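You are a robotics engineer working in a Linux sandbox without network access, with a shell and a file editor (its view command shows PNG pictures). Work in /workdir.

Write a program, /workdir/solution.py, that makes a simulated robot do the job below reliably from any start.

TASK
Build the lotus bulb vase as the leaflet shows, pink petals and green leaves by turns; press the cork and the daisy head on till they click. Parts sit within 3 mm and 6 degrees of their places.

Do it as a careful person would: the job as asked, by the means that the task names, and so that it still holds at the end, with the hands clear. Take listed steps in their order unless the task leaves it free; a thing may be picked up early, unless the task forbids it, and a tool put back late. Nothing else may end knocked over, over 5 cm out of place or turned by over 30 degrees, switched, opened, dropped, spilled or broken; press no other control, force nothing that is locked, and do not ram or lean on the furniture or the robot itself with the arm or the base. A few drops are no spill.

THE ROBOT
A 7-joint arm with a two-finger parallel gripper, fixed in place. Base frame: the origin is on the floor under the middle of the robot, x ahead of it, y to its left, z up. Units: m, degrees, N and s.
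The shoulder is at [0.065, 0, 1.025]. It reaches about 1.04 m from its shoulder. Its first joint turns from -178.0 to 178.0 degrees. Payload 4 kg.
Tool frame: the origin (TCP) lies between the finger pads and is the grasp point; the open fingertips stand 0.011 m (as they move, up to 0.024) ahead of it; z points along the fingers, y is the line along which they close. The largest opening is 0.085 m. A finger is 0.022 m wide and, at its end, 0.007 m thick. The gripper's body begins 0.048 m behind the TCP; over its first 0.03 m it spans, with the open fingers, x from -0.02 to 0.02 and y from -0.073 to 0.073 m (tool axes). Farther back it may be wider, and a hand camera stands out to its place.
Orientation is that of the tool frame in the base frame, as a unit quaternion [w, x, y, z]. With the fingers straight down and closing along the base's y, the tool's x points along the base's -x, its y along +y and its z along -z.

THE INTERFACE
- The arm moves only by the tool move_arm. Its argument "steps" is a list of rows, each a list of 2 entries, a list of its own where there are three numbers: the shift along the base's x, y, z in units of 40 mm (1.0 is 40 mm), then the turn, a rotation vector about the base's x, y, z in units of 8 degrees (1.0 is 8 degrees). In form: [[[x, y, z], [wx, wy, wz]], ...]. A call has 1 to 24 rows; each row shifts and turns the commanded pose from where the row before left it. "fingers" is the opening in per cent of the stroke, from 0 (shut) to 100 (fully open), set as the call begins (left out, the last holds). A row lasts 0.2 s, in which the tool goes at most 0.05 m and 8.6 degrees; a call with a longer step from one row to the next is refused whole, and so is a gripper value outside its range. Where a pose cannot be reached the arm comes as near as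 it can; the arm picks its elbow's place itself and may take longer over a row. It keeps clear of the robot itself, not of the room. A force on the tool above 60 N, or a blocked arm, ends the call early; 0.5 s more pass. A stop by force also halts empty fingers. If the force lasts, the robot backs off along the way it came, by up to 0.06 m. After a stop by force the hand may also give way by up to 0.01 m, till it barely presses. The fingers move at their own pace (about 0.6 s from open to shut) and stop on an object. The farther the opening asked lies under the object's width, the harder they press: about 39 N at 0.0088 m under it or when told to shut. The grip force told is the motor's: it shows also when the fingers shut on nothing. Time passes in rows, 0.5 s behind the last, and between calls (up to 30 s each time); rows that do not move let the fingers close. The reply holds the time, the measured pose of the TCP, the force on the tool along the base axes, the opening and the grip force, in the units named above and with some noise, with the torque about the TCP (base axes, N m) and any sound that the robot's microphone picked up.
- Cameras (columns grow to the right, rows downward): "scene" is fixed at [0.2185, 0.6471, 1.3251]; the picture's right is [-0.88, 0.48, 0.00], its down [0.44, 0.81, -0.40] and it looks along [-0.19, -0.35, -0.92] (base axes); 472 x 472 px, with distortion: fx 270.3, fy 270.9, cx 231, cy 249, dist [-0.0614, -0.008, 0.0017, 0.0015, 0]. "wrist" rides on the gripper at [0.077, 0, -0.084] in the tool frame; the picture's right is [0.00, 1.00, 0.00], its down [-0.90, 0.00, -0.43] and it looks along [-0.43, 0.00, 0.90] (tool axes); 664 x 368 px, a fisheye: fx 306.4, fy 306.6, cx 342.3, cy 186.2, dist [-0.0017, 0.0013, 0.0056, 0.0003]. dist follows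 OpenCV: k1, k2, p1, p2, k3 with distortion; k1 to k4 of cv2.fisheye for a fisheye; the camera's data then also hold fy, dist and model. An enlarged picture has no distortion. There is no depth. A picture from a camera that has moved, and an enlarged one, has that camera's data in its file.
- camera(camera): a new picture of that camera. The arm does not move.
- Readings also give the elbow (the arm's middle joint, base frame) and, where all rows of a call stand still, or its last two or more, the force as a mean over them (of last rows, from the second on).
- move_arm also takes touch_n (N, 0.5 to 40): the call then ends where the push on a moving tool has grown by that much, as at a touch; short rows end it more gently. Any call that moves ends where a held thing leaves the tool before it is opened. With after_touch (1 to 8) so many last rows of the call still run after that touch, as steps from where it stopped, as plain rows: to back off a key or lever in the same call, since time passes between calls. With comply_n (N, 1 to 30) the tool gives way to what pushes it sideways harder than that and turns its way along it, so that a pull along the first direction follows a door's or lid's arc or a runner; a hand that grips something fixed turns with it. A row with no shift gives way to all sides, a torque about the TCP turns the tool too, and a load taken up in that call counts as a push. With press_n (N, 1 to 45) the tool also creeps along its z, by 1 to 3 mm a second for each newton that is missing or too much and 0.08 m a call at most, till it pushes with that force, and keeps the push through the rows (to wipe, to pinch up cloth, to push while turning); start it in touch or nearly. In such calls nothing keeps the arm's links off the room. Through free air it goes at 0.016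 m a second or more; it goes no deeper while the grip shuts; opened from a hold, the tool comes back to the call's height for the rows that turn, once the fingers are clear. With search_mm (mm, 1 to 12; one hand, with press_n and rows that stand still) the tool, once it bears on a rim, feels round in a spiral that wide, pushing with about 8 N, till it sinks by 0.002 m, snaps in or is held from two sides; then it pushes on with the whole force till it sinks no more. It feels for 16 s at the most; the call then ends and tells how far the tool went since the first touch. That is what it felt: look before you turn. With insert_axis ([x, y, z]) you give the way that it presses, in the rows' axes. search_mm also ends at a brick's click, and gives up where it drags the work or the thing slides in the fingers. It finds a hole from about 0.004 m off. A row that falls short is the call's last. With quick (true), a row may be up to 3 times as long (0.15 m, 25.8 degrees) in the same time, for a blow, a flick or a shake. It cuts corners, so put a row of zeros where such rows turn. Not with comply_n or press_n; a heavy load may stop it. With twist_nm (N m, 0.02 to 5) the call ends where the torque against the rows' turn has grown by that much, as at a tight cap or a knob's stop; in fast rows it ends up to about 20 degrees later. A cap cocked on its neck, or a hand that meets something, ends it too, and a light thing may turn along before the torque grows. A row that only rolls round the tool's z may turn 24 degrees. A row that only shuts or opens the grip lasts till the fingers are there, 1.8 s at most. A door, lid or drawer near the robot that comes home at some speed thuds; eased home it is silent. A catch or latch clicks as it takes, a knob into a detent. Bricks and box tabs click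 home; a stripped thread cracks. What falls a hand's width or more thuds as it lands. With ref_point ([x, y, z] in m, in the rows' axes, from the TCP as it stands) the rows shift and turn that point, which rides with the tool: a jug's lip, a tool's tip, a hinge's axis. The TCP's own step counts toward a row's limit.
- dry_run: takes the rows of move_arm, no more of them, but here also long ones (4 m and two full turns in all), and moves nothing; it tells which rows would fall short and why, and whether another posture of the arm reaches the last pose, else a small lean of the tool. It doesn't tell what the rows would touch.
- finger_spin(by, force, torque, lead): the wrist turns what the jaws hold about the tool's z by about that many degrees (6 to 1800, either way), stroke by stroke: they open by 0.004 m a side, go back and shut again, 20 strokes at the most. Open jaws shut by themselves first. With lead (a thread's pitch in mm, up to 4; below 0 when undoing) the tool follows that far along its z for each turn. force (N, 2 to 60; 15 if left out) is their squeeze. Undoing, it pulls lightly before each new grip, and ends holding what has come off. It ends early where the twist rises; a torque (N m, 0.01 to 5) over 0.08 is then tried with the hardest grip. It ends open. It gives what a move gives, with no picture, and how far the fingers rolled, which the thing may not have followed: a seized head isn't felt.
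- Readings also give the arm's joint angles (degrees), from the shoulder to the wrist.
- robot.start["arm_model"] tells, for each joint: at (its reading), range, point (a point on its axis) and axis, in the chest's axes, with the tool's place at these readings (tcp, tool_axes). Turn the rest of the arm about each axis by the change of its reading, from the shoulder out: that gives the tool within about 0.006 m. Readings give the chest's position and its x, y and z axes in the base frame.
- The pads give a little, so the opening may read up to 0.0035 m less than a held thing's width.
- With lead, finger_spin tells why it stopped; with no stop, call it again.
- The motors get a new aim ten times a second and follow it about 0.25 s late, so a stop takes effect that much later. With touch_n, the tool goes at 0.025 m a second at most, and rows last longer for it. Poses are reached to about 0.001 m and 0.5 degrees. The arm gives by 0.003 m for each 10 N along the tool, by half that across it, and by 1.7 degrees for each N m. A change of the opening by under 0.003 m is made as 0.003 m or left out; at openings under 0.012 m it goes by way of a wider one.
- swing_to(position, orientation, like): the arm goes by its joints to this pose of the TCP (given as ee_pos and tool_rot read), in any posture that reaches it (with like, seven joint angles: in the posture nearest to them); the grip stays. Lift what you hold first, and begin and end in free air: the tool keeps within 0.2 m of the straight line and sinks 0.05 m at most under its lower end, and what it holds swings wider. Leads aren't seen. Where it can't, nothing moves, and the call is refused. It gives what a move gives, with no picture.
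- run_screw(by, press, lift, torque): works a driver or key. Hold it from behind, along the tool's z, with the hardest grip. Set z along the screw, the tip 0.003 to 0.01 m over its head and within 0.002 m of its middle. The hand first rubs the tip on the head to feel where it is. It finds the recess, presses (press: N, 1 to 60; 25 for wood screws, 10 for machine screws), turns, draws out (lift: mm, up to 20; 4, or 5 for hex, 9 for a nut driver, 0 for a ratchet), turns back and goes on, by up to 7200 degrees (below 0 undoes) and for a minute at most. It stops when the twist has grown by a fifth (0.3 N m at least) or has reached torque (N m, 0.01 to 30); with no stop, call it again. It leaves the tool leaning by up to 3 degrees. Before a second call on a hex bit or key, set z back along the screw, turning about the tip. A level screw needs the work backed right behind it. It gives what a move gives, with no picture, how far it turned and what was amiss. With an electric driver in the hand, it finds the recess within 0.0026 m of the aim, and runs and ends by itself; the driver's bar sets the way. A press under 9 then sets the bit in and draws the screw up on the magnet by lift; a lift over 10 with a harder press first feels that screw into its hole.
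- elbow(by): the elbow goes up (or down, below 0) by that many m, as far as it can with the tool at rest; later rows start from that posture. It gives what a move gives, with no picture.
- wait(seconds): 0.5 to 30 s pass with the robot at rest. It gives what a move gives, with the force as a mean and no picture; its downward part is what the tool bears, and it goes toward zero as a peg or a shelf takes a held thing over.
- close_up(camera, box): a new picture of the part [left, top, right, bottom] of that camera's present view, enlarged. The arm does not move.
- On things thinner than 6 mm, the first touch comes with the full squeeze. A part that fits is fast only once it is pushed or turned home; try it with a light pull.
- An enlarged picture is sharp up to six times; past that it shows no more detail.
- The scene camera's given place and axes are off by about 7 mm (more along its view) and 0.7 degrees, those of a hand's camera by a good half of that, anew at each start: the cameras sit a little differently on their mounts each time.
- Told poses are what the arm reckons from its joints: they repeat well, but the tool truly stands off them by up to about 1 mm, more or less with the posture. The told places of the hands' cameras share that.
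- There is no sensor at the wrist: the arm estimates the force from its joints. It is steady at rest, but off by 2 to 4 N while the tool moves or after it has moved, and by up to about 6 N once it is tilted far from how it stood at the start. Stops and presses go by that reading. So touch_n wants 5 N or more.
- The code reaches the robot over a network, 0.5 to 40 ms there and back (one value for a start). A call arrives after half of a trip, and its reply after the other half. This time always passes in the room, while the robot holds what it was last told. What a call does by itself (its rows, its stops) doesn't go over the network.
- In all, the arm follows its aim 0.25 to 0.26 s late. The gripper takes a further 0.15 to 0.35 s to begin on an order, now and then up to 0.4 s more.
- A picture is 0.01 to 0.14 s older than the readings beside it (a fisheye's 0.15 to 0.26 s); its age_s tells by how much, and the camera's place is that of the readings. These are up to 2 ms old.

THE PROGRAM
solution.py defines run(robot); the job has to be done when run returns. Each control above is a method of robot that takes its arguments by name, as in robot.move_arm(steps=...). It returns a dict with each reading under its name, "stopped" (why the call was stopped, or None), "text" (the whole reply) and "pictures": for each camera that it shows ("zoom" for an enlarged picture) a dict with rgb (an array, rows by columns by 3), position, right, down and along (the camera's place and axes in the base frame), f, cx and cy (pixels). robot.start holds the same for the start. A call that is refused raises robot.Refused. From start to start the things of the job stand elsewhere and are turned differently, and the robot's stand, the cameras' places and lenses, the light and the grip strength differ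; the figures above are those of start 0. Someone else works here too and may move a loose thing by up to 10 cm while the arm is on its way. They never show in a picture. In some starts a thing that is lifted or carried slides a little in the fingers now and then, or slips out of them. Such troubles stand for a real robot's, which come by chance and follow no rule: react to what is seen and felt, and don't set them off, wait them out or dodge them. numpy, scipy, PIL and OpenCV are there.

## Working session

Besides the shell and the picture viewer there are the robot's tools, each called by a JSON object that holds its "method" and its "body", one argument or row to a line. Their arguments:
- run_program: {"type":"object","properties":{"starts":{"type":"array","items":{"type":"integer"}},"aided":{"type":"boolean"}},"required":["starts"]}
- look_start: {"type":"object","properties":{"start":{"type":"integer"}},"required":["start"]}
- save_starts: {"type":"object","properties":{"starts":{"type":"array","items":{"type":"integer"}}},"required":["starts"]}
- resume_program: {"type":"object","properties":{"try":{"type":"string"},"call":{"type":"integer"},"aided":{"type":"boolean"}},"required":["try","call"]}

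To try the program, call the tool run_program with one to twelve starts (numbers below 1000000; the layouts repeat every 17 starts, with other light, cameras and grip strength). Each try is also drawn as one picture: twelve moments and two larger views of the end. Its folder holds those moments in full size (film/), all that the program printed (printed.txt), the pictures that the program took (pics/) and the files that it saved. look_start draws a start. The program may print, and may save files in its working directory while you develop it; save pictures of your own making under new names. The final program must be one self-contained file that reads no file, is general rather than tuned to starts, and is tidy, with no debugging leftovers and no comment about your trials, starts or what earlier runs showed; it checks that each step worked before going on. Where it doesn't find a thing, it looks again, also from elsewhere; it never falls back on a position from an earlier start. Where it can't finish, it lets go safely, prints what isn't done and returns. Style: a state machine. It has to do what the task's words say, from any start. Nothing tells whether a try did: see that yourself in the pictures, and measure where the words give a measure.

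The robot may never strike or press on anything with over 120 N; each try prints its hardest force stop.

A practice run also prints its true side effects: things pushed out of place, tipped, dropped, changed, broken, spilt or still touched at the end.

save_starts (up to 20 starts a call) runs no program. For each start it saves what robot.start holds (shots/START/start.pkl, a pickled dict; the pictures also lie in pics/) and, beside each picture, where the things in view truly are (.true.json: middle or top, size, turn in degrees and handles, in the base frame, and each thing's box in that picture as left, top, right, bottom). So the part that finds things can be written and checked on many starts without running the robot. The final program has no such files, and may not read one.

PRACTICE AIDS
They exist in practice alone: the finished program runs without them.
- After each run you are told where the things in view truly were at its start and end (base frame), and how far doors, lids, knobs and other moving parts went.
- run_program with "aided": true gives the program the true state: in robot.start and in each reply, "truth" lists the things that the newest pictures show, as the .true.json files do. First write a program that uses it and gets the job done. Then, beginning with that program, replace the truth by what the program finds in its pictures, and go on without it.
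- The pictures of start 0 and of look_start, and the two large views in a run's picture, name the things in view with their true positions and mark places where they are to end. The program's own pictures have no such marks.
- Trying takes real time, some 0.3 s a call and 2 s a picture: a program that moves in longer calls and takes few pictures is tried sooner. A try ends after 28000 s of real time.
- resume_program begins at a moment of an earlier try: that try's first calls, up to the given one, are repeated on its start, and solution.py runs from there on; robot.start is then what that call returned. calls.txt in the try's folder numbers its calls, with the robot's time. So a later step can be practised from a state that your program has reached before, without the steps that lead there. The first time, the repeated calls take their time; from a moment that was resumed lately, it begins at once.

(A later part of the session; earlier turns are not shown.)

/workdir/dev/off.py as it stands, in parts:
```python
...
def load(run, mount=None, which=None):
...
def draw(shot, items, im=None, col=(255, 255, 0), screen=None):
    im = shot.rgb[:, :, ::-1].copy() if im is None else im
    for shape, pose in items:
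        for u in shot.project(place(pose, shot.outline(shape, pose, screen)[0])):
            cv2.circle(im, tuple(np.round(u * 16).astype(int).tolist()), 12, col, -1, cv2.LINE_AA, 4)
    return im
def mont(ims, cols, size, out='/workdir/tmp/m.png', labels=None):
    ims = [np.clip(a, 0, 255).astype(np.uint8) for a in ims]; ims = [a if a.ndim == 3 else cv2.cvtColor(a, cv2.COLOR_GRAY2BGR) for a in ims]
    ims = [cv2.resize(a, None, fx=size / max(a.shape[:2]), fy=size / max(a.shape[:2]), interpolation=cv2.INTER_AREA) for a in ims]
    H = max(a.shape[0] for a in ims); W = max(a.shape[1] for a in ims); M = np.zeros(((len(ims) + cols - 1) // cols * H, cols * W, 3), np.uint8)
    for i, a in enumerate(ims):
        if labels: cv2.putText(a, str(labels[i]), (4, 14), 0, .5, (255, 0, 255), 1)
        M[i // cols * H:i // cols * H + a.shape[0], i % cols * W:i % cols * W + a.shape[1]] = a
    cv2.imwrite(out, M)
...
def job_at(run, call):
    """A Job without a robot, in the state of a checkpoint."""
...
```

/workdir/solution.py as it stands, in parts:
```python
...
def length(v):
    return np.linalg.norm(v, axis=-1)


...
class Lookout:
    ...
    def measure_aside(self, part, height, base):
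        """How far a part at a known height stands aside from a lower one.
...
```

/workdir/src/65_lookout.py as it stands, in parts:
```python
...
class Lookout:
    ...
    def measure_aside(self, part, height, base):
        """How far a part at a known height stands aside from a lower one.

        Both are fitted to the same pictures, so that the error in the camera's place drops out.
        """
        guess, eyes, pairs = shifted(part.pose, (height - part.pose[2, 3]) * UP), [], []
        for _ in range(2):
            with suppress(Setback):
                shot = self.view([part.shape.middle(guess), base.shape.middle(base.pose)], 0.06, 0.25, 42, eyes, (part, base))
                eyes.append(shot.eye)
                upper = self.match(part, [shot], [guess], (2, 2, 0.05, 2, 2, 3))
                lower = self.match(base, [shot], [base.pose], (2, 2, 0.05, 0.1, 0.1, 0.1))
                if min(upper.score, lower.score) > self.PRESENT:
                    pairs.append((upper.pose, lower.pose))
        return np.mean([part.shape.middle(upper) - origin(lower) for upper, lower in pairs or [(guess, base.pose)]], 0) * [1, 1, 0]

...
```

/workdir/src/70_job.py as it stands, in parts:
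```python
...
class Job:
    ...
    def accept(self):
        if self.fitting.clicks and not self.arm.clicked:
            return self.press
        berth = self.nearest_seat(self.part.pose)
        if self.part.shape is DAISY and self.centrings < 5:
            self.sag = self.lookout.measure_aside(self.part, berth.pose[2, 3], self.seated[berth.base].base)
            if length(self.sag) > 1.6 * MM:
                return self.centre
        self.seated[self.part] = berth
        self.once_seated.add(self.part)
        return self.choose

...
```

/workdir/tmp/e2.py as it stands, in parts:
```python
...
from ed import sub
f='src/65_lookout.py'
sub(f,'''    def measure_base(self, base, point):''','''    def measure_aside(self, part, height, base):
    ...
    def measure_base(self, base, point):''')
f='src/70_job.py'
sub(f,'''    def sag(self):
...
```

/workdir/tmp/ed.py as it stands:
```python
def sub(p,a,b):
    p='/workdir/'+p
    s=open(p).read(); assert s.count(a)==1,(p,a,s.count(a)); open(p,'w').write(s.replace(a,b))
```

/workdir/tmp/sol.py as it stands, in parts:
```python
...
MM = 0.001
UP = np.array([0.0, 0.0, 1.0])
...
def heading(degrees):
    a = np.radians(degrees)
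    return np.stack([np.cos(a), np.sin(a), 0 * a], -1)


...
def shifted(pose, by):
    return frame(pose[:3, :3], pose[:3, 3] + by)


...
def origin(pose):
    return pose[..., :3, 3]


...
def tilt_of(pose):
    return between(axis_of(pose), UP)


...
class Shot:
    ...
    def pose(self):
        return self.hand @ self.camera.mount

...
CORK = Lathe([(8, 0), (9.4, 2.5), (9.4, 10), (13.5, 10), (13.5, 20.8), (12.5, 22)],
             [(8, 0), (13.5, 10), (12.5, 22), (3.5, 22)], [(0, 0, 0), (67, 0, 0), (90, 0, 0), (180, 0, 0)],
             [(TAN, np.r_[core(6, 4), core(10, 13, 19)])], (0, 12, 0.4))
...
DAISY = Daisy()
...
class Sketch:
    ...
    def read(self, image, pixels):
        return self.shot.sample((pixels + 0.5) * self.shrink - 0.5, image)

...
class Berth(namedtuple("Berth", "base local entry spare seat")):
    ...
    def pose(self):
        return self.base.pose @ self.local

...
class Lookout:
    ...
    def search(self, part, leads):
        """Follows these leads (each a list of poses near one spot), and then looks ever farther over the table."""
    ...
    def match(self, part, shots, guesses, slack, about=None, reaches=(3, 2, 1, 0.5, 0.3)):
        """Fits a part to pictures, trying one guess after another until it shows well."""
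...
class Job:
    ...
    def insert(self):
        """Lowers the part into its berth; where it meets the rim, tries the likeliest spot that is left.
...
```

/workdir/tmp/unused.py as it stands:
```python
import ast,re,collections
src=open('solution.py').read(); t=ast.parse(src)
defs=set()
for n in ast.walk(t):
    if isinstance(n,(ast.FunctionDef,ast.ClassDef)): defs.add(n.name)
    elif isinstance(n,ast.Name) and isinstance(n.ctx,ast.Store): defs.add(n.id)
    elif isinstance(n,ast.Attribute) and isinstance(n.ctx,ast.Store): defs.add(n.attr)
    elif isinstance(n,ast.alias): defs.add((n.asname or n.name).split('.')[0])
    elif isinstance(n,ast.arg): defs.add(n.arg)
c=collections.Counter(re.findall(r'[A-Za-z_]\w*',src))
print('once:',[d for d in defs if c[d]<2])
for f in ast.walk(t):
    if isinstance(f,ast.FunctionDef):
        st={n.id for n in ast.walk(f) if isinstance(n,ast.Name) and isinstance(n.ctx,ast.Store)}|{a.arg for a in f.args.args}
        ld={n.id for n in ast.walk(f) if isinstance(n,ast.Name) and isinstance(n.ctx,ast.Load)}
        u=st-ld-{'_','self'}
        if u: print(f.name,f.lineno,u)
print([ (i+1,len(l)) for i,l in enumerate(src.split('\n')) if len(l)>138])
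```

```bash
cd /workdir && python3 - <<'E'
import glob,re
import numpy as np
for f in sorted(glob.glob('runs/0[567][0-9]*/log.txt')):
    t=open(f).read()
    if 'CENTRE' not in t or '076' in f: continue
    out=[]; on=False
    for l in t.split('\n'):
        if l.startswith('CHECK daisy'): on=True
        elif on and l.startswith('   off'):
            v=np.array(re.search(r'\[(.*?)\]',l)[1].split(),float); out.append('%.1f'%np.hypot(*v[:2])); on=False
        elif l.startswith('CENTRE'): out.append('C')
    print(f.split('/')[1],' '.join(out))
E
python3 - <<'E'
import sys,re; sys.path.insert(0,'/workdir/dev')
from off import *
ims=[]
for st in ('175','180','184'):
    run='/workdir/runs/076_start'+st
    L=open(run+'/log.txt').read().split('\n')
    i=next(k for k,l in enumerate(L) if 'multiply' in l)
    n=int(re.search(r'shot (\d+)',[l for l in L[:i] if 'measure daisy' in l][-1])[1])+1
    call=int(re.search(r'#(\d+)',next(l for l in L[i:] if l.startswith('LOCATE')))[1])
    job=job_at(run,call); part=job.part=job.scene.parts[-1]; part.pose=part.last
    q=load(run,which=[n])[n]; cork=next(p for p in job.scene.parts if p.name=='cork')
    lower=job.lookout.match(cork,[q],[cork.pose],(2,2,.05,.1,.1,.1)); up=job.lookout.match(part,[q],[part.pose],(2,2,.05,2,2,3))
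    print(st,np.round((origin(cork.pose)-origin(job.scene.disc.pose))*1000,1),tilt_of(cork.pose),np.round((origin(lower.pose)-origin(cork.pose))*1000,1),lower[:2])
    ims.append(draw(q,[(CORK,lower.pose),(DAISY,up.pose)]))
mont(ims,3,560)
E
```

```text
056_start78 2.8 C 1.4
056_start79 1.3 C 0.4
056_start80 2.5 C 1.8 C 1.8 C 1.7
056_start82 1.8 C 3.3 C 1.3
056_start84 3.6 C 2.3 C 2.5 C 1.0
056_start86 2.7 C 0.7
056_start88 3.3 C 0.4
057_start100 1.8 C 0.3
057_start89 3.1 C 1.9 C 2.3 C 2.2
057_start90 2.5 C 1.9 C 1.6
057_start92 2.8 C 2.5 C 1.8 C 1.6
065_start116 3.4 C 1.8
065_start118 3.6 C 2.0 C 1.8
065_start121 2.8 C 0.5
066_start206 1.5 C 0.9
070_start134 2.0 C 2.5 C 0.6
070_start139 4.0 C 1.8 C 1.6 C 1.3
070_start140 2.2 C 1.8 C 1.6
070_start141 3.6 C 1.6
070_start142 2.9 C 1.2
175 [-0.6  0.6 97.5] 0.32580126243900553 [-0.1  0.2 -0. ] (np.float64(0.6321234649118965), np.float64(0.3523809523809524))
180 [ 0.2 -0.6 97.3] 0.15868491198826062 [ 0.3 -0.8  0. ] (np.float64(0.7913262611363006), np.float64(0.74))
184 [-0.4  0.  97.9] 0.5733760222500698 [ 0.4 -0.3  0. ] (np.float64(0.8351810400575141), np.float64(0.6923076923076923))
```

View /workdir/tmp/m.png

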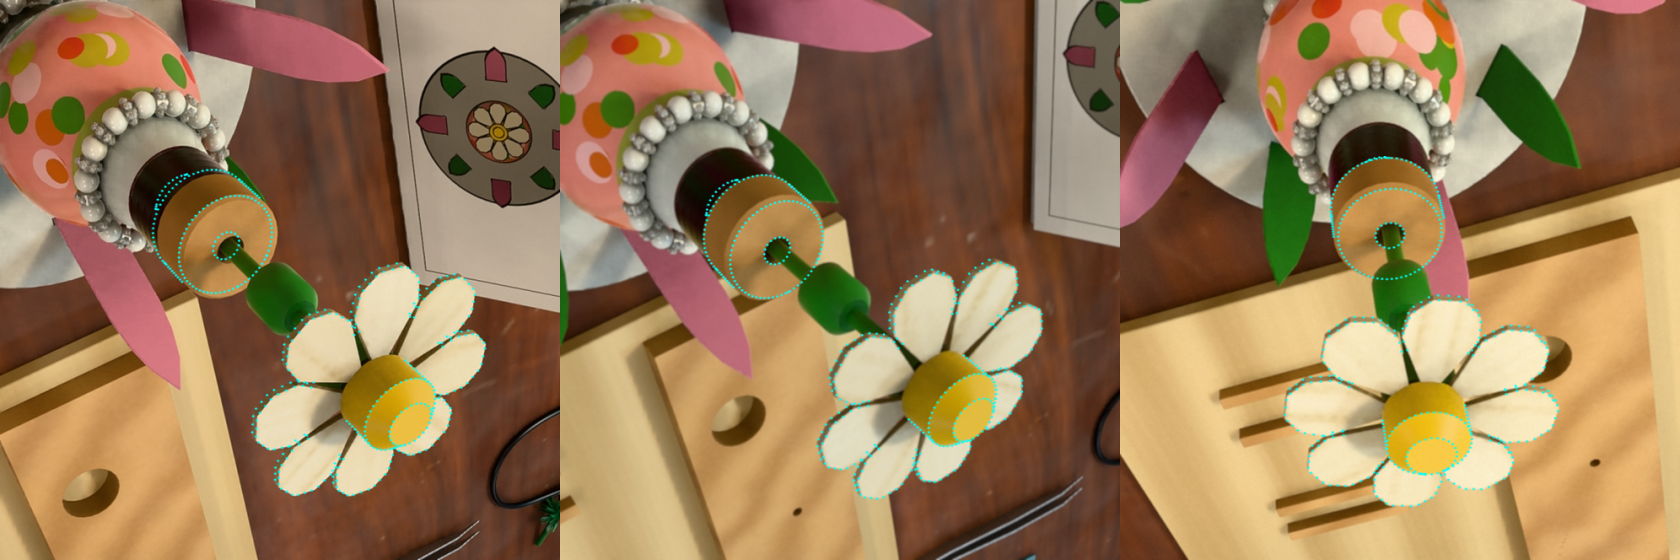

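```bash
cd /workdir && python3 - <<'E'
import sys; sys.path.insert(0,'tmp')
from ed import sub
sub('src/65_lookout.py','''        guess, eyes, pairs = shifted(part.pose, (height - part.pose[2, 3]) * UP), [], []
''','''        guess, eyes, pairs = shifted(part.pose, (height - part.pose[2, 3]) * UP), [], []
        nudged = [base.pose] + [shifted(base.pose, 1.2 * MM * heading(way)) for way in range(0, 360, 60)]
''')
sub('src/65_lookout.py','''lower = self.match(base, [shot], [base.pose], (2, 2, 0.05, 0.1, 0.1, 0.1))''','''lower = self.match(base, [shot], nudged, (2, 2, 0.05, 0.1, 0.1, 0.1))''')
E
time python3 tmp/aside_off.py 175 179 180 184 176 177 178 181 182 183 | grep -v "^    check"
```

```text
175 choose [0.2 0.3 0. ] check said [-0.4  0.8] ['0.78/0.92', '0.81/0.86', '0.78/0.94', '0.77/0.76'] [(163, 44, True), (-67, 38, True)]
179 choose [1.4 0.2 0. ] check said [1.  0.4] ['0.88/0.92', '0.81/0.67', '0.84/0.94', '0.80/0.72'] [(130, 37, True), (-25, 41, True)]
180 centre [2.6 1.5 0. ] check said [2.9 0.9] ['0.84/0.87', '0.79/0.74', '0.84/0.92', '0.87/0.72'] [(163, 44, True), (-67, 38, True)]
184 choose [0.8 0.1 0. ] check said [ 0.3 -0. ] ['0.80/0.89', '0.84/0.69', '0.82/0.88', '0.83/0.80'] [(129, 37, True), (-25, 41, True)]
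176 choose [-0.5 -0.   0. ] check said [-0.8 -0. ] ['0.86/0.94', '0.88/0.85', '0.80/0.92', '0.86/0.84'] [(-74, 44, True), (115, 41, True)]
177 centre [1.7 1.5 0. ] check said [1.2 1. ] ['0.89/0.92', '0.81/0.82', '0.92/0.92', '0.86/0.84'] [(169, 36, True), (-73, 44, True)]
178 centre [2.2 1.7 0. ] check said [1.9 2. ] ['0.91/0.94', '0.82/0.80', '0.90/0.95', '0.77/0.77'] [(158, 38, True), (-73, 44, True)]
181 centre [2.8 1.3 0. ] check said [2.7 1.7] ['0.78/0.91', '0.85/0.87', '0.79/0.94', '0.80/0.81'] [(163, 44, True), (-68, 38, True)]
182 centre [2.9 2.9 0. ] check said [2.4 3. ] ['0.78/0.91', '0.82/0.81', '0.84/0.90', '0.83/0.78'] [(129, 38, True), (-67, 38, True)]
183 choose [1.4 0.4 0. ] check said [1.3 0.4] ['0.80/0.92', '0.85/0.82', '0.83/0.93', '0.85/0.78'] [(163, 44, True), (-68, 38, True)]
real	0m9.416s
user	0m12.488s
sys	0m0.531s
```

```bash
cd /workdir && python3 - <<'E'
import sys; sys.path.insert(0,'tmp')
from ed import sub
sub('src/70_job.py','''        if self.part.shape is DAISY and self.centrings < 5:
            self.sag = self.lookout.measure_aside(self.part, berth.pose[2, 3], self.seated[berth.base].base)
            if length(self.sag) > 1.6 * MM:
''','''        if self.part.shape is DAISY and self.centrings < 6:
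            self.sag = self.lookout.measure_aside(self.part, berth.pose[2, 3], self.seated[berth.base].base)
            if length(self.sag) > (1.6 + 0.15 * self.centrings) * MM:
''')
E
python3 tmp/aside_off.py 175 180 && ./build.sh && python3 tmp/unused.py; wc -l solution.py; grep -n "open(\|pickle\|truth\|start [0-9]" solution.py; rm -rf tmp/src_077; cp -r src tmp/src_077; cp solution.py tmp/solution_077.py
```

```text
175 choose [0.2 0.3 0. ] check said [-0.4  0.8] ['0.78/0.92', '0.81/0.86', '0.78/0.94', '0.77/0.76'] [(163, 44, True), (-67, 38, True)]
180 centre [2.6 1.5 0. ] check said [2.9 0.9] ['0.84/0.87', '0.79/0.74', '0.84/0.92', '0.87/0.72'] [(163, 44, True), (-67, 38, True)]
    check [(0.035, [-13.9, -91.1, 274.4]), (0.021, [-0.2, -0.9, 209.4]), (0.0175, [-0.2, -0.9, 209.4]), (0.023, [-0.2, -0.9, 209.4])]
once: []
marks_from 628 {'eye'}
above 631 {'sunk'}
outline 810 {'eye'}
outline 836 {'eye'}
outline 852 {'eye'}
[]
2374 solution.py
```

{"method": "run_program", "body": {
  "starts": [185,186,187,188,189,190,191,192,193,194]
}}

```text
start 185: the program ran to its end; ended at 945 s after 558 calls; force stops 0; side effects: none; picture: runs/077_start185/film.png
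truly, at the start (base frame, m): slotted lotus disc middle [0.558, 0.383, 0.774], turned -38.0 degrees; pink craft stick petal middle [0.285, 0.574, 0.812], turned 44.0 degrees; green craft stick leaf middle [0.353, 0.504, 0.801], turned 44.0 degrees; pink craft stick petal middle [0.377, 0.594, 0.812], turned 44.0 degrees; green craft stick leaf middle [0.318, 0.54, 0.801], turned 44.0 degrees; pink craft stick petal middle [0.389, 0.466, 0.812], turned 44.0 degrees; green craft stick leaf middle [0.341, 0.631, 0.801], turned 44.0 degrees; pink craft stick petal middle [0.446, 0.522, 0.812], turned 44.0 degrees; green craft stick leaf middle [0.41, 0.559, 0.801], turned 44.0 degrees; large pearl ring middle [0.631, 0.221, 0.779], turned -43.0 degrees; dabbed bulb middle [0.705, 0.294, 0.825], turned -43.0 degrees; small pearl ring middle [0.682, 0.173, 0.778], turned -43.0 degrees; flower stem middle [0.767, 0.258, 0.807], turned -43.0 degrees; cork middle [0.638, 0.103, 0.779], turned -123.0 degrees; daisy head middle [0.761, 0.155, 0.779], turned -43.0 degrees; trimmings board middle [0.709, 0.21, 0.77], turned -43.0 degrees
truly, at the end (base frame, m): slotted lotus disc middle [0.558, 0.383, 0.774], turned -38.0 degrees; pink craft stick petal middle [0.598, 0.432, 0.807], turned -38.0 degrees; green craft stick leaf middle [0.501, 0.376, 0.797], turned 97.0 degrees; pink craft stick petal middle [0.608, 0.344, 0.807], turned 52.0 degrees; green craft stick leaf middle [0.551, 0.441, 0.797], turned 7.0 degrees; pink craft stick petal middle [0.509, 0.422, 0.807], turned 52.0 degrees; green craft stick leaf middle [0.616, 0.39, 0.797], turned -83.0 degrees; pink craft stick petal middle [0.519, 0.334, 0.807], turned 142.0 degrees; green craft stick leaf middle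 [0.566, 0.325, 0.797], turned 7.0 degrees; large pearl ring middle [0.559, 0.383, 0.784], turned 29.0 degrees; dabbed bulb middle [0.559, 0.383, 0.833], turned 11.0 degrees; small pearl ring middle [0.559, 0.383, 0.857], turned 28.0 degrees; flower stem middle [0.558, 0.384, 0.921], turned 68.0 degrees; cork middle [0.559, 0.383, 0.889], turned -93.0 degrees; daisy head middle [0.558, 0.384, 0.963], turned -23.0 degrees; petal board middle [0.364, 0.549, 0.769], turned -46.0 degrees
The vase is built.

start 186: the program ran to its end; ended at 994 s after 583 calls; force stops 0; side effects: none; picture: runs/077_start186/film.png
truly, at the start (base frame, m): slotted lotus disc middle [0.505, 0.337, 0.774], turned -150.0 degrees; pink craft stick petal middle [0.178, 0.487, 0.812], turned 42.0 degrees; green craft stick leaf middle [0.244, 0.414, 0.801], turned 42.0 degrees; pink craft stick petal middle [0.271, 0.503, 0.812], turned 42.0 degrees; green craft stick leaf middle [0.21, 0.451, 0.801], turned 42.0 degrees; pink craft stick petal middle [0.279, 0.375, 0.812], turned 42.0 degrees; green craft stick leaf middle [0.236, 0.542, 0.801], turned 42.0 degrees; pink craft stick petal middle [0.338, 0.429, 0.812], turned 42.0 degrees; green craft stick leaf middle [0.303, 0.468, 0.801], turned 42.0 degrees; large pearl ring middle [0.528, 0.118, 0.779], turned -43.0 degrees; dabbed bulb middle [0.748, 0.304, 0.786], turned 137.0 degrees; small pearl ring middle [0.579, 0.07, 0.778], turned -43.0 degrees; cork middle [0.522, 0.03, 0.779], turned 31.0 degrees; daisy head middle [0.452, 0.092, 0.779], turned -134.0 degrees; trimmings board middle [0.606, 0.106, 0.77], turned -43.0 degrees
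truly, at the end (base frame, m): slotted lotus disc middle [0.505, 0.336, 0.774], turned -150.0 degrees; pink craft stick petal middle [0.559, 0.368, 0.807], turned 120.0 degrees; green craft stick leaf middle [0.448, 0.351, 0.797], turned 75.0 degrees; pink craft stick petal middle [0.536, 0.282, 0.807], turned 30.0 degrees; green craft stick leaf middle [0.561, 0.321, 0.797], turned -105.0 degrees; pink craft stick petal middle [0.473, 0.391, 0.807], turned 30.0 degrees; green craft stick leaf middle [0.52, 0.393, 0.797], turned 165.0 degrees; pink craft stick petal middle [0.45, 0.305, 0.807], turned 120.0 degrees; green craft stick leaf middle [0.49, 0.28, 0.797], turned 165.0 degrees; large pearl ring middle [0.504, 0.337, 0.784], turned -38.0 degrees; dabbed bulb middle [0.504, 0.336, 0.833], turned 160.0 degrees; small pearl ring middle [0.505, 0.336, 0.857], turned 61.0 degrees; flower stem middle [0.504, 0.336, 0.921], turned -11.0 degrees; cork middle [0.504, 0.336, 0.889], turned 69.0 degrees; daisy head middle [0.504, 0.336, 0.963], turned -105.0 degrees; lotus leaflet middle [0.624, 0.557, 0.893], turned -45.0 degrees
The vase is built.

start 187: the program ran to its end; ended at 1090 s after 658 calls; force stops 0; side effects: none; picture: runs/077_start187/film.png
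truly, at the start (base frame, m): slotted lotus disc middle [0.407, 0.462, 0.774], turned 140.0 degrees; pink craft stick petal middle [0.111, 0.598, 0.812], turned 48.0 degrees; green craft stick leaf middle [0.184, 0.532, 0.801], turned 48.0 degrees; pink craft stick petal middle [0.202, 0.624, 0.812], turned 48.0 degrees; green craft stick leaf middle [0.147, 0.566, 0.801], turned 48.0 degrees; pink craft stick petal middle [0.222, 0.498, 0.812], turned 48.0 degrees; green craft stick leaf middle [0.163, 0.659, 0.801], turned 48.0 degrees; pink craft stick petal middle [0.276, 0.557, 0.812], turned 48.0 degrees; green craft stick leaf middle [0.237, 0.592, 0.801], turned 48.0 degrees; large pearl ring middle [0.46, 0.269, 0.779], turned -45.0 degrees; dabbed bulb middle [0.566, 0.405, 0.823], turned 107.0 degrees; small pearl ring middle [0.509, 0.219, 0.778], turned -45.0 degrees; flower stem middle [0.597, 0.301, 0.807], turned -45.0 degrees; cork middle [0.663, 0.171, 0.772], turned 66.0 degrees; daisy head middle [0.435, 0.157, 0.775], turned 100.0 degrees; trimmings board middle [0.537, 0.255, 0.77], turned -45.0 degrees
truly, at the end (base frame, m): slotted lotus disc middle [0.407, 0.462, 0.774], turned 140.0 degrees; pink craft stick petal middle [0.448, 0.51, 0.807], turned -40.0 degrees; green craft stick leaf middle [0.413, 0.404, 0.797], turned 5.0 degrees; pink craft stick petal middle [0.456, 0.421, 0.807], turned 50.0 degrees; green craft stick leaf middle [0.401, 0.52, 0.797], turned 5.0 degrees; pink craft stick petal middle [0.359, 0.502, 0.807], turned 50.0 degrees; green craft stick leaf middle [0.465, 0.468, 0.797], turned 95.0 degrees; pink craft stick petal middle [0.367, 0.413, 0.807], turned -40.0 degrees; green craft stick leaf middle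 [0.349, 0.456, 0.797], turned 96.0 degrees; large pearl ring middle [0.407, 0.462, 0.784], turned -33.0 degrees; dabbed bulb middle [0.407, 0.462, 0.833], turned 121.0 degrees; small pearl ring middle [0.407, 0.462, 0.857], turned -54.0 degrees; flower stem middle [0.408, 0.462, 0.921], turned -14.0 degrees; cork middle [0.407, 0.462, 0.889], turned -32.0 degrees; daisy head middle [0.409, 0.463, 0.963], turned 121.0 degrees; trimmings board middle [0.537, 0.255, 0.77], turned -45.0 degrees
The vase is built.

start 188: the program ran to its end; ended at 983 s after 588 calls; force stops 0; side effects: none; picture: runs/077_start188/film.png
truly, at the start (base frame, m): slotted lotus disc middle [0.378, 0.407, 0.774], turned -42.0 degrees; pink craft stick petal middle [0.093, 0.596, 0.812], turned 38.0 degrees; green craft stick leaf middle [0.154, 0.519, 0.801], turned 38.0 degrees; pink craft stick petal middle [0.187, 0.606, 0.812], turned 38.0 degrees; green craft stick leaf middle [0.123, 0.558, 0.801], turned 38.0 degrees; pink craft stick petal middle [0.186, 0.478, 0.812], turned 38.0 degrees; green craft stick leaf middle [0.155, 0.647, 0.801], turned 38.0 degrees; pink craft stick petal middle [0.249, 0.528, 0.812], turned 38.0 degrees; green craft stick leaf middle [0.217, 0.568, 0.801], turned 38.0 degrees; large pearl ring middle [0.421, 0.232, 0.779], turned -47.0 degrees; dabbed bulb middle [0.501, 0.3, 0.825], turned -47.0 degrees; small pearl ring middle [0.469, 0.181, 0.778], turned -47.0 degrees; flower stem middle [0.56, 0.259, 0.807], turned -47.0 degrees; cork middle [0.598, 0.36, 0.771], turned 75.0 degrees; daisy head middle [0.546, 0.157, 0.779], turned -47.0 degrees; trimmings board middle [0.498, 0.215, 0.77], turned -47.0 degrees
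truly, at the end (base frame, m): slotted lotus disc middle [0.377, 0.407, 0.774], turned -42.0 degrees; pink craft stick petal middle [0.42, 0.454, 0.807], turned -42.0 degrees; green craft stick leaf middle [0.374, 0.465, 0.797], turned 3.0 degrees; pink craft stick petal middle [0.424, 0.364, 0.807], turned 48.0 degrees; green craft stick leaf middle [0.38, 0.349, 0.797], turned 3.0 degrees; pink craft stick petal middle [0.331, 0.45, 0.807], turned 48.0 degrees; green craft stick leaf middle [0.436, 0.41, 0.797], turned 93.0 degrees; pink craft stick petal middle [0.335, 0.36, 0.807], turned -42.0 degrees; green craft stick leaf middle [0.319, 0.404, 0.797], turned 93.0 degrees; large pearl ring middle [0.378, 0.407, 0.784], turned -24.0 degrees; dabbed bulb middle [0.377, 0.407, 0.833], turned -22.0 degrees; small pearl ring middle [0.377, 0.407, 0.857], turned -38.0 degrees; flower stem middle [0.378, 0.408, 0.921], turned -37.0 degrees; cork middle [0.377, 0.407, 0.889], turned -95.0 degrees; daisy head middle [0.379, 0.408, 0.963], turned -27.0 degrees; trimmings board middle [0.498, 0.215, 0.77], turned -47.0 degrees
truly, parts that move: tweezers arm turns from 0 (shut) to 4 (open) degrees: -0 at the start, -0 to -0 on the way, -0 at the end
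The vase is built.

start 189: the program ran to its end; ended at 924 s after 552 calls; force stops 0; side effects: none; picture: runs/077_start189/film.png
truly, at the start (base frame, m): slotted lotus disc middle [0.451, 0.411, 0.774], turned -43.0 degrees; pink craft stick petal middle [0.179, 0.602, 0.812], turned 51.0 degrees; green craft stick leaf middle [0.255, 0.54, 0.801], turned 51.0 degrees; pink craft stick petal middle [0.268, 0.633, 0.812], turned 51.0 degrees; green craft stick leaf middle [0.216, 0.572, 0.801], turned 51.0 degrees; pink craft stick petal middle [0.295, 0.508, 0.812], turned 51.0 degrees; green craft stick leaf middle [0.228, 0.666, 0.801], turned 51.0 degrees; pink craft stick petal middle [0.346, 0.57, 0.812], turned 51.0 degrees; green craft stick leaf middle [0.305, 0.603, 0.801], turned 51.0 degrees; large pearl ring middle [0.532, 0.261, 0.779], turned -49.0 degrees; dabbed bulb middle [0.762, 0.429, 0.786], turned 136.0 degrees; small pearl ring middle [0.578, 0.208, 0.778], turned -49.0 degrees; flower stem middle [0.672, 0.283, 0.807], turned -49.0 degrees; cork middle [0.601, 0.101, 0.779], turned 177.0 degrees; daisy head middle [0.429, 0.238, 0.771], turned -7.0 degrees; petal board middle [0.261, 0.587, 0.769], turned -39.0 degrees
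truly, at the end (base frame, m): slotted lotus disc middle [0.451, 0.411, 0.774], turned -43.0 degrees; pink craft stick petal middle [0.494, 0.457, 0.807], turned -43.0 degrees; green craft stick leaf middle [0.452, 0.353, 0.797], turned 2.0 degrees; pink craft stick petal middle [0.497, 0.368, 0.807], turned -133.0 degrees; green craft stick leaf middle [0.509, 0.413, 0.797], turned 92.0 degrees; pink craft stick petal middle [0.405, 0.454, 0.807], turned 47.0 degrees; green craft stick leaf middle [0.449, 0.469, 0.797], turned 2.0 degrees; pink craft stick petal middle [0.408, 0.365, 0.807], turned -43.0 degrees; green craft stick leaf middle [0.392, 0.409, 0.797], turned 92.0 degrees; large pearl ring middle [0.45, 0.411, 0.784], turned -36.0 degrees; dabbed bulb middle [0.45, 0.412, 0.833], turned 163.0 degrees; small pearl ring middle [0.45, 0.412, 0.857], turned -88.0 degrees; flower stem middle [0.451, 0.411, 0.921], turned -24.0 degrees; cork middle [0.45, 0.412, 0.889], turned -155.0 degrees; daisy head middle [0.451, 0.411, 0.963], turned 1.0 degrees; trimmings board middle [0.609, 0.242, 0.77], turned -49.0 degrees
The vase is built.

start 190: the program ran to its end; ended at 874 s after 533 calls; force stops 0; side effects: none; picture: runs/077_start190/film.png
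truly, at the start (base frame, m): slotted lotus disc middle [0.547, 0.317, 0.774], turned -41.0 degrees; pink craft stick petal middle [0.273, 0.476, 0.812], turned 41.0 degrees; green craft stick leaf middle [0.337, 0.402, 0.801], turned 41.0 degrees; pink craft stick petal middle [0.367, 0.491, 0.812], turned 41.0 degrees; green craft stick leaf middle [0.305, 0.44, 0.801], turned 41.0 degrees; pink craft stick petal middle [0.371, 0.363, 0.812], turned 41.0 degrees; green craft stick leaf middle [0.333, 0.53, 0.801], turned 41.0 degrees; pink craft stick petal middle [0.432, 0.415, 0.812], turned 41.0 degrees; green craft stick leaf middle [0.398, 0.454, 0.801], turned 41.0 degrees; large pearl ring middle [0.587, 0.11, 0.779], turned -46.0 degrees; dabbed bulb middle [0.689, 0.251, 0.823], turned -145.0 degrees; small pearl ring middle [0.636, 0.06, 0.778], turned -46.0 degrees; flower stem middle [0.725, 0.14, 0.807], turned -46.0 degrees; cork middle [0.646, -0.047, 0.779], turned -32.0 degrees; daisy head middle [0.747, 0.016, 0.779], turned -40.0 degrees; trimmings board middle [0.665, 0.095, 0.77], turned -46.0 degrees
truly, at the end (base frame, m): slotted lotus disc middle [0.547, 0.317, 0.774], turned -40.0 degrees; pink craft stick petal middle [0.588, 0.364, 0.807], turned -40.0 degrees; green craft stick leaf middle [0.552, 0.259, 0.797], turned 5.0 degrees; pink craft stick petal middle [0.499, 0.357, 0.807], turned 50.0 degrees; green craft stick leaf middle [0.489, 0.312, 0.797], turned 95.0 degrees; pink craft stick petal middle [0.595, 0.276, 0.807], turned 50.0 degrees; green craft stick leaf middle [0.605, 0.322, 0.797], turned -85.0 degrees; pink craft stick petal middle [0.506, 0.269, 0.808], turned -40.0 degrees; green craft stick leaf middle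 [0.542, 0.375, 0.797], turned -175.0 degrees; large pearl ring middle [0.547, 0.317, 0.784], turned -4.0 degrees; dabbed bulb middle [0.547, 0.317, 0.833], turned -134.0 degrees; small pearl ring middle [0.547, 0.317, 0.857], turned -24.0 degrees; flower stem middle [0.547, 0.317, 0.921], turned -21.0 degrees; cork middle [0.547, 0.317, 0.889], turned 11.0 degrees; daisy head middle [0.547, 0.317, 0.963], turned -39.0 degrees; petal board middle [0.351, 0.447, 0.769], turned -49.0 degrees
The vase is built.

start 191: the program ran to its end; ended at 984 s after 591 calls; force stops 0; side effects: none; picture: runs/077_start191/film.png
truly, at the start (base frame, m): slotted lotus disc middle [0.42, 0.47, 0.774], turned -47.0 degrees; pink craft stick petal middle [0.155, 0.682, 0.812], turned 34.0 degrees; green craft stick leaf middle [0.21, 0.601, 0.801], turned 34.0 degrees; pink craft stick petal middle [0.25, 0.686, 0.812], turned 34.0 degrees; green craft stick leaf middle [0.182, 0.642, 0.801], turned 34.0 degrees; pink craft stick petal middle [0.239, 0.558, 0.812], turned 34.0 degrees; green craft stick leaf middle [0.22, 0.729, 0.801], turned 34.0 degrees; pink craft stick petal middle [0.306, 0.603, 0.812], turned 34.0 degrees; green craft stick leaf middle [0.277, 0.646, 0.801], turned 34.0 degrees; large pearl ring middle [0.479, 0.307, 0.779], turned -48.0 degrees; dabbed bulb middle [0.56, 0.374, 0.825], turned -48.0 degrees; small pearl ring middle [0.526, 0.255, 0.778], turned -48.0 degrees; flower stem middle [0.618, 0.332, 0.807], turned -48.0 degrees; cork middle [0.553, 0.141, 0.779], turned -14.0 degrees; daisy head middle [0.718, 0.334, 0.771], turned -32.0 degrees
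truly, at the end (base frame, m): slotted lotus disc middle [0.42, 0.47, 0.774], turned -47.0 degrees; pink craft stick petal middle [0.377, 0.516, 0.807], turned 43.0 degrees; green craft stick leaf middle [0.417, 0.412, 0.797], turned -2.0 degrees; pink craft stick petal middle [0.374, 0.427, 0.807], turned 133.0 degrees; green craft stick leaf middle [0.362, 0.473, 0.797], turned 88.0 degrees; pink craft stick petal middle [0.463, 0.425, 0.807], turned 43.0 degrees; green craft stick leaf middle [0.422, 0.529, 0.797], turned -2.0 degrees; pink craft stick petal middle [0.466, 0.514, 0.807], turned -47.0 degrees; green craft stick leaf middle [0.478, 0.468, 0.797], turned -92.0 degrees; large pearl ring middle [0.42, 0.471, 0.784], turned 21.0 degrees; dabbed bulb middle [0.42, 0.471, 0.833], turned -24.0 degrees; small pearl ring middle [0.42, 0.471, 0.857], turned 32.0 degrees; flower stem middle [0.42, 0.47, 0.921], turned -25.0 degrees; cork middle [0.42, 0.471, 0.889], turned 20.0 degrees; daisy head middle [0.42, 0.47, 0.963], turned -3.0 degrees; trimmings board middle [0.556, 0.289, 0.77], turned -48.0 degrees
Setback: the hand did not get where it should (stopped in row 9: the held thing left the tool; the commanded pose is now the measured one)
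The vase is built.

start 192: the program ran to its end; ended at 1104 s after 631 calls; force stops 0; side effects: none; picture: runs/077_start192/film.png
truly, at the start (base frame, m): slotted lotus disc middle [0.506, 0.338, 0.774], turned -49.0 degrees; pink craft stick petal middle [0.206, 0.471, 0.812], turned 51.0 degrees; green craft stick leaf middle [0.282, 0.41, 0.801], turned 51.0 degrees; pink craft stick petal middle [0.295, 0.502, 0.812], turned 51.0 degrees; green craft stick leaf middle [0.243, 0.441, 0.801], turned 51.0 degrees; pink craft stick petal middle [0.323, 0.377, 0.812], turned 51.0 degrees; green craft stick leaf middle [0.255, 0.535, 0.801], turned 51.0 degrees; pink craft stick petal middle [0.373, 0.44, 0.812], turned 51.0 degrees; green craft stick leaf middle [0.332, 0.472, 0.801], turned 51.0 degrees; large pearl ring middle [0.524, 0.121, 0.779], turned -46.0 degrees; dabbed bulb middle [0.602, 0.191, 0.825], turned -46.0 degrees; small pearl ring middle [0.572, 0.071, 0.778], turned -46.0 degrees; flower stem middle [0.662, 0.151, 0.807], turned -46.0 degrees; cork middle [0.584, -0.013, 0.779], turned -67.0 degrees; daisy head middle [0.65, 0.049, 0.779], turned -46.0 degrees; trimmings board middle [0.601, 0.106, 0.77], turned -46.0 degrees
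truly, at the end (base frame, m): slotted lotus disc middle [0.506, 0.338, 0.774], turned -49.0 degrees; pink craft stick petal middle [0.553, 0.38, 0.807], turned 131.0 degrees; green craft stick leaf middle [0.501, 0.28, 0.797], turned -4.0 degrees; pink craft stick petal middle [0.547, 0.291, 0.807], turned 41.0 degrees; green craft stick leaf middle [0.511, 0.397, 0.797], turned -4.0 degrees; pink craft stick petal middle [0.465, 0.386, 0.807], turned 41.0 degrees; green craft stick leaf middle [0.564, 0.334, 0.797], turned 86.0 degrees; pink craft stick petal middle [0.458, 0.297, 0.807], turned 131.0 degrees; green craft stick leaf middle [0.448, 0.343, 0.797], turned 86.0 degrees; large pearl ring middle [0.506, 0.339, 0.784], turned -28.0 degrees; dabbed bulb middle [0.505, 0.338, 0.833], turned -27.0 degrees; small pearl ring middle [0.505, 0.338, 0.857], turned -47.0 degrees; flower stem middle [0.506, 0.338, 0.921], turned -26.0 degrees; cork middle [0.505, 0.338, 0.889], turned 122.0 degrees; daisy head middle [0.506, 0.337, 0.963], turned 56.0 degrees; lotus leaflet middle [0.622, 0.532, 0.893], turned -41.0 degrees
Setback: the hand did not get where it should (stopped in row 6: the held thing left the tool; the commanded pose is now the measured one)
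Setback: the daisy is not where it was
The vase is built.

start 193: the program ran to its end; ended at 1269 s after 674 calls; force stops 0; side effects: none; picture: runs/077_start193/film.png
truly, at the start (base frame, m): slotted lotus disc middle [0.461, 0.296, 0.774], turned -49.0 degrees; pink craft stick petal middle [0.193, 0.478, 0.812], turned 55.0 degrees; green craft stick leaf middle [0.274, 0.422, 0.801], turned 55.0 degrees; pink craft stick petal middle [0.28, 0.515, 0.812], turned 55.0 degrees; green craft stick leaf middle [0.232, 0.451, 0.801], turned 55.0 degrees; pink craft stick petal middle [0.316, 0.393, 0.812], turned 55.0 degrees; green craft stick leaf middle [0.237, 0.545, 0.801], turned 55.0 degrees; pink craft stick petal middle [0.362, 0.458, 0.812], turned 55.0 degrees; green craft stick leaf middle [0.319, 0.488, 0.801], turned 55.0 degrees; large pearl ring middle [0.527, 0.141, 0.779], turned -46.0 degrees; dabbed bulb middle [0.607, 0.21, 0.825], turned -46.0 degrees; small pearl ring middle [0.575, 0.09, 0.778], turned -46.0 degrees; cork middle [0.761, 0.136, 0.779], turned 72.0 degrees; daisy head middle [0.73, 0.198, 0.775], turned -53.0 degrees; lotus leaflet middle [0.635, 0.53, 0.893], turned -44.0 degrees; petal board middle [0.276, 0.469, 0.769], turned -35.0 degrees
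truly, at the end (base frame, m): slotted lotus disc middle [0.461, 0.296, 0.774], turned -49.0 degrees; pink craft stick petal middle [0.419, 0.343, 0.807], turned 41.0 degrees; green craft stick leaf middle [0.456, 0.238, 0.797], turned 176.0 degrees; pink craft stick petal middle [0.508, 0.338, 0.807], turned -49.0 degrees; green craft stick leaf middle [0.519, 0.292, 0.797], turned -94.0 degrees; pink craft stick petal middle [0.502, 0.249, 0.807], turned -139.0 degrees; green craft stick leaf middle [0.465, 0.354, 0.797], turned 176.0 degrees; pink craft stick petal middle [0.413, 0.255, 0.807], turned -49.0 degrees; green craft stick leaf middle [0.402, 0.3, 0.797], turned 86.0 degrees; large pearl ring middle [0.46, 0.297, 0.784], turned -27.0 degrees; dabbed bulb middle [0.461, 0.295, 0.833], turned -31.0 degrees; small pearl ring middle [0.461, 0.295, 0.857], turned -46.0 degrees; flower stem middle [0.46, 0.296, 0.921], turned -26.0 degrees; cork middle [0.461, 0.295, 0.889], turned 64.0 degrees; daisy head middle [0.46, 0.296, 0.963], turned -42.0 degrees; lotus leaflet middle [0.635, 0.53, 0.893], turned -44.0 degrees
truly, parts that move: tweezers arm turns from 0 (shut) to 4 (open) degrees: -0 at the start, -0 to -0 on the way, -0 at the end; turntable plate turns from 0 (shut) to 360 (open) degrees: -0 at the start, -0 to -0 on the way, -0 at the end
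Setback: the hand did not get where it should (stopped in row 15: the held thing left the tool; the commanded pose is now the measured one)
Setback: there is no way to move the leaf
Setback: there is no way to move the daisy
The vase is built.

start 194: the program ran to its end; ended at 1080 s after 629 calls; force stops 0; side effects: none; picture: runs/077_start194/film.png
truly, at the start (base frame, m): slotted lotus disc middle [0.592, 0.353, 0.774], turned -142.0 degrees; pink craft stick petal middle [0.307, 0.535, 0.812], turned 48.0 degrees; green craft stick leaf middle [0.379, 0.469, 0.801], turned 48.0 degrees; pink craft stick petal middle [0.397, 0.561, 0.812], turned 48.0 degrees; green craft stick leaf middle [0.342, 0.503, 0.801], turned 48.0 degrees; pink craft stick petal middle [0.418, 0.434, 0.812], turned 48.0 degrees; green craft stick leaf middle [0.359, 0.596, 0.801], turned 48.0 degrees; pink craft stick petal middle [0.471, 0.494, 0.812], turned 48.0 degrees; green craft stick leaf middle [0.433, 0.529, 0.801], turned 48.0 degrees; large pearl ring middle [0.636, 0.163, 0.779], turned -45.0 degrees; dabbed bulb middle [0.83, 0.325, 0.786], turned -49.0 degrees; small pearl ring middle [0.686, 0.113, 0.778], turned -45.0 degrees; flower stem middle [0.774, 0.195, 0.807], turned -45.0 degrees; cork middle [0.703, -0.022, 0.779], turned -143.0 degrees; daisy head middle [0.576, 0.113, 0.779], turned 94.0 degrees; petal board middle [0.388, 0.516, 0.769], turned -42.0 degrees
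truly, at the end (base frame, m): slotted lotus disc middle [0.592, 0.353, 0.774], turned -142.0 degrees; pink craft stick petal middle [0.641, 0.392, 0.807], turned 128.0 degrees; green craft stick leaf middle [0.584, 0.295, 0.797], turned -7.0 degrees; pink craft stick petal middle [0.631, 0.304, 0.807], turned 38.0 degrees; green craft stick leaf middle [0.649, 0.345, 0.797], turned -97.0 degrees; pink craft stick petal middle [0.542, 0.314, 0.807], turned 128.0 degrees; green craft stick leaf middle [0.599, 0.411, 0.797], turned -7.0 degrees; pink craft stick petal middle [0.553, 0.403, 0.807], turned 38.0 degrees; green craft stick leaf middle [0.534, 0.361, 0.797], turned 83.0 degrees; large pearl ring middle [0.592, 0.354, 0.784], turned -46.0 degrees; dabbed bulb middle [0.591, 0.353, 0.833], turned 102.0 degrees; small pearl ring middle [0.591, 0.354, 0.857], turned 41.0 degrees; flower stem middle [0.591, 0.354, 0.921], turned -42.0 degrees; cork middle [0.591, 0.353, 0.889], turned -105.0 degrees; daisy head middle [0.591, 0.354, 0.964], turned 111.0 degrees; petal board middle [0.388, 0.516, 0.769], turned -42.0 degrees
Setback: there is no way to move the bulb
The vase is built.
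```

```bash
cd /workdir; ls runs/077_start187 runs/077_start187/film | head -40; cmp solution.py tmp/solution_077.py && echo same; for s in 185 186 187 188 189 190 191 192 193 194; do echo $s $(grep -c -i "snap" runs/077_start$s/calls.txt); done; tail -3 runs/077_start187/calls.txt | cut -c1-200
```

```text
runs/077_start187:
calls.txt
film
film.png
pics
printed.txt
solution.py

runs/077_start187/film:
00_0s.png
01_37s.png
02_77s.png
03_132s.png
04_186s.png
05_261s.png
06_362s.png
07_500s.png
08_691s.png
09_812s.png
10_952s.png
11_1090s.png
same
185 0
186 0
187 0
188 0
189 0
190 0
191 0
192 0
193 0
194 0
656 1088.7 s move_arm
657 1089.7 s wait
658 1089.8 s camera
```

View /workdir/runs/077_start193/film.png

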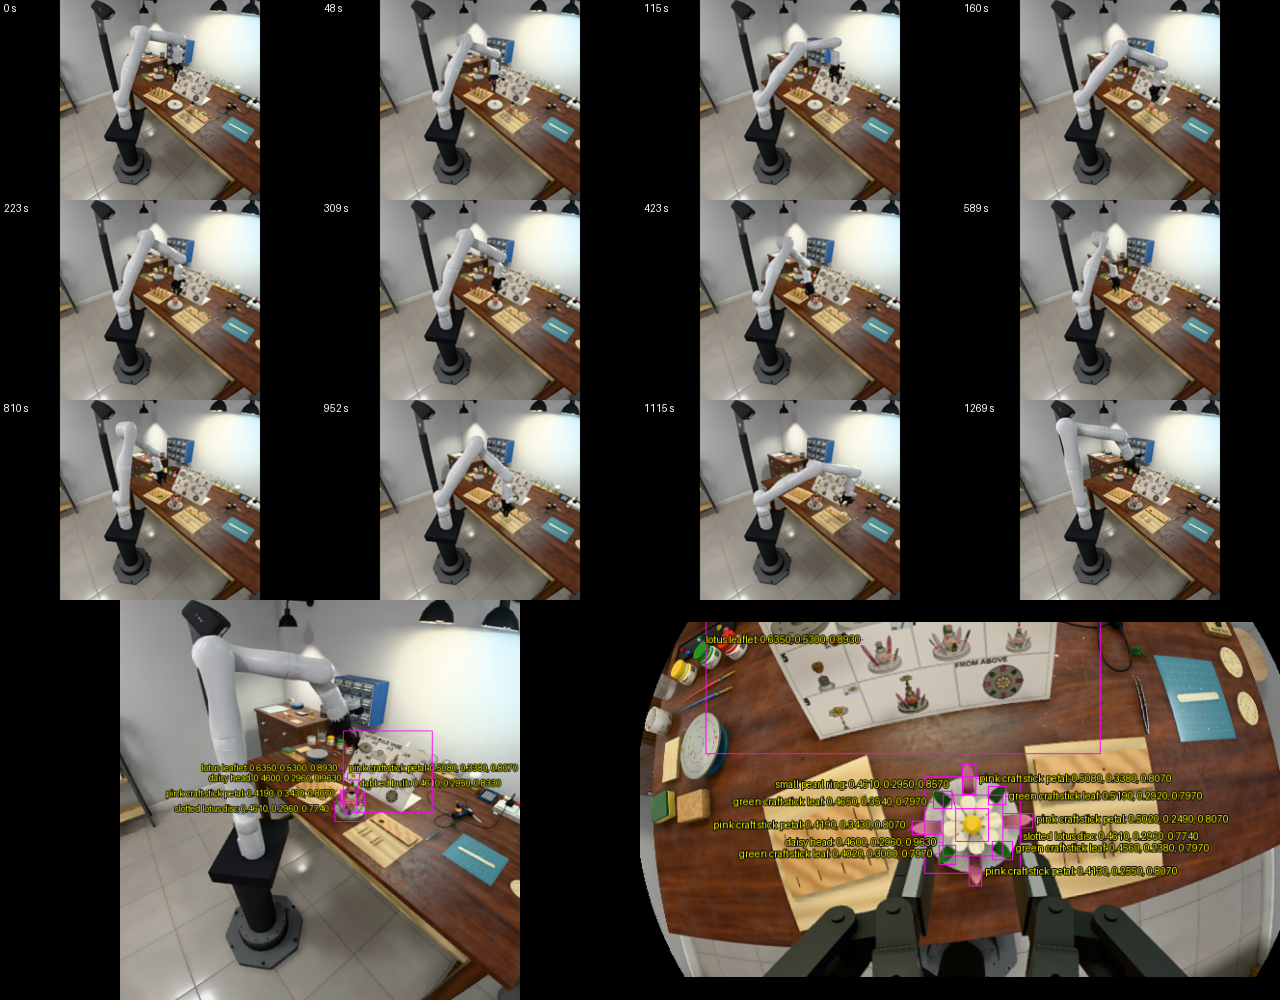

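```bash
cd /workdir && sed -n 1,40p solution.py; echo ......; grep -n '#' solution.py | grep -v '# ---' | cut -c1-190; echo ......; grep -n -i -E 'trial|earlier run|debug|todo|print\(' solution.py
```

```text
"""Builds the lotus bulb vase: ring, bulb, ring, cork, petals, leaves, stem, daisy head.

Every part is found in the hand camera's pictures by fitting its known outline, is looked at again
in the fingers, and is checked in its place before the next one is fetched.  Lengths are in metres
and angles in degrees; a pose is a 4 x 4 matrix.
"""
from collections import Counter, namedtuple
from contextlib import suppress
from functools import lru_cache
from itertools import chain, product
from operator import itemgetter

import cv2
import numpy as np
from scipy import ndimage
from scipy.optimize import least_squares
from scipy.spatial.transform import Rotation

MM = 0.001
UP = np.array([0.0, 0.0, 1.0])
first, inverse = itemgetter(0), np.linalg.inv


class Setback(Exception):
    """A step did not work; the state machine looks again and retries."""


class Lost(Setback):
    """A part was not found anywhere on the table."""


class OutOfGrasp(Setback):
    """No grip fits a part where it lies."""


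class Shoved(Setback):
    """The disc or a board does not show where it was."""


# ---------------------------------------------------------------------------------- geometry
......
548:# Sizes are written in mm.  Every shape stands on its own z axis.
550:# The hand's pose in the part's frame, the width held, how awkward it is, and a shift (tool axes) that presses it on the floor.
553:# Colours, as ranges of log(red / green), log(green / blue) and log(green), measured against the disc's white.
895:BRIDGE = np.array([-28.75, -45, 16]) * MM  # the middle of a stick that lies across the inner rails of the trimmings board
1631:    SURE, FAINT = 0.72, 0.42  # merits
1632:    PRESENT = 0.55  # the score that is enough for a part that is expected there
1633:    # How a part may have turned (degrees) and slid (mm along the tool's x and z) between the pads.
1874:# What a part is fitted to, its seats in that thing's frame, how far it slides in, how far short of the seat it may
1875:# be let go, how far aside it is held so that the camera sees past it, whether it clicks, and the push (N) that gets it on.
2371:        except Exception as trouble:  # whatever goes wrong, the hand has to end clear and empty
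......
2277:        print(f"Setback: {trouble}")
2374:    print("Not done: " + ", ".join(missing) + "." if missing else "The vase is built.")
```

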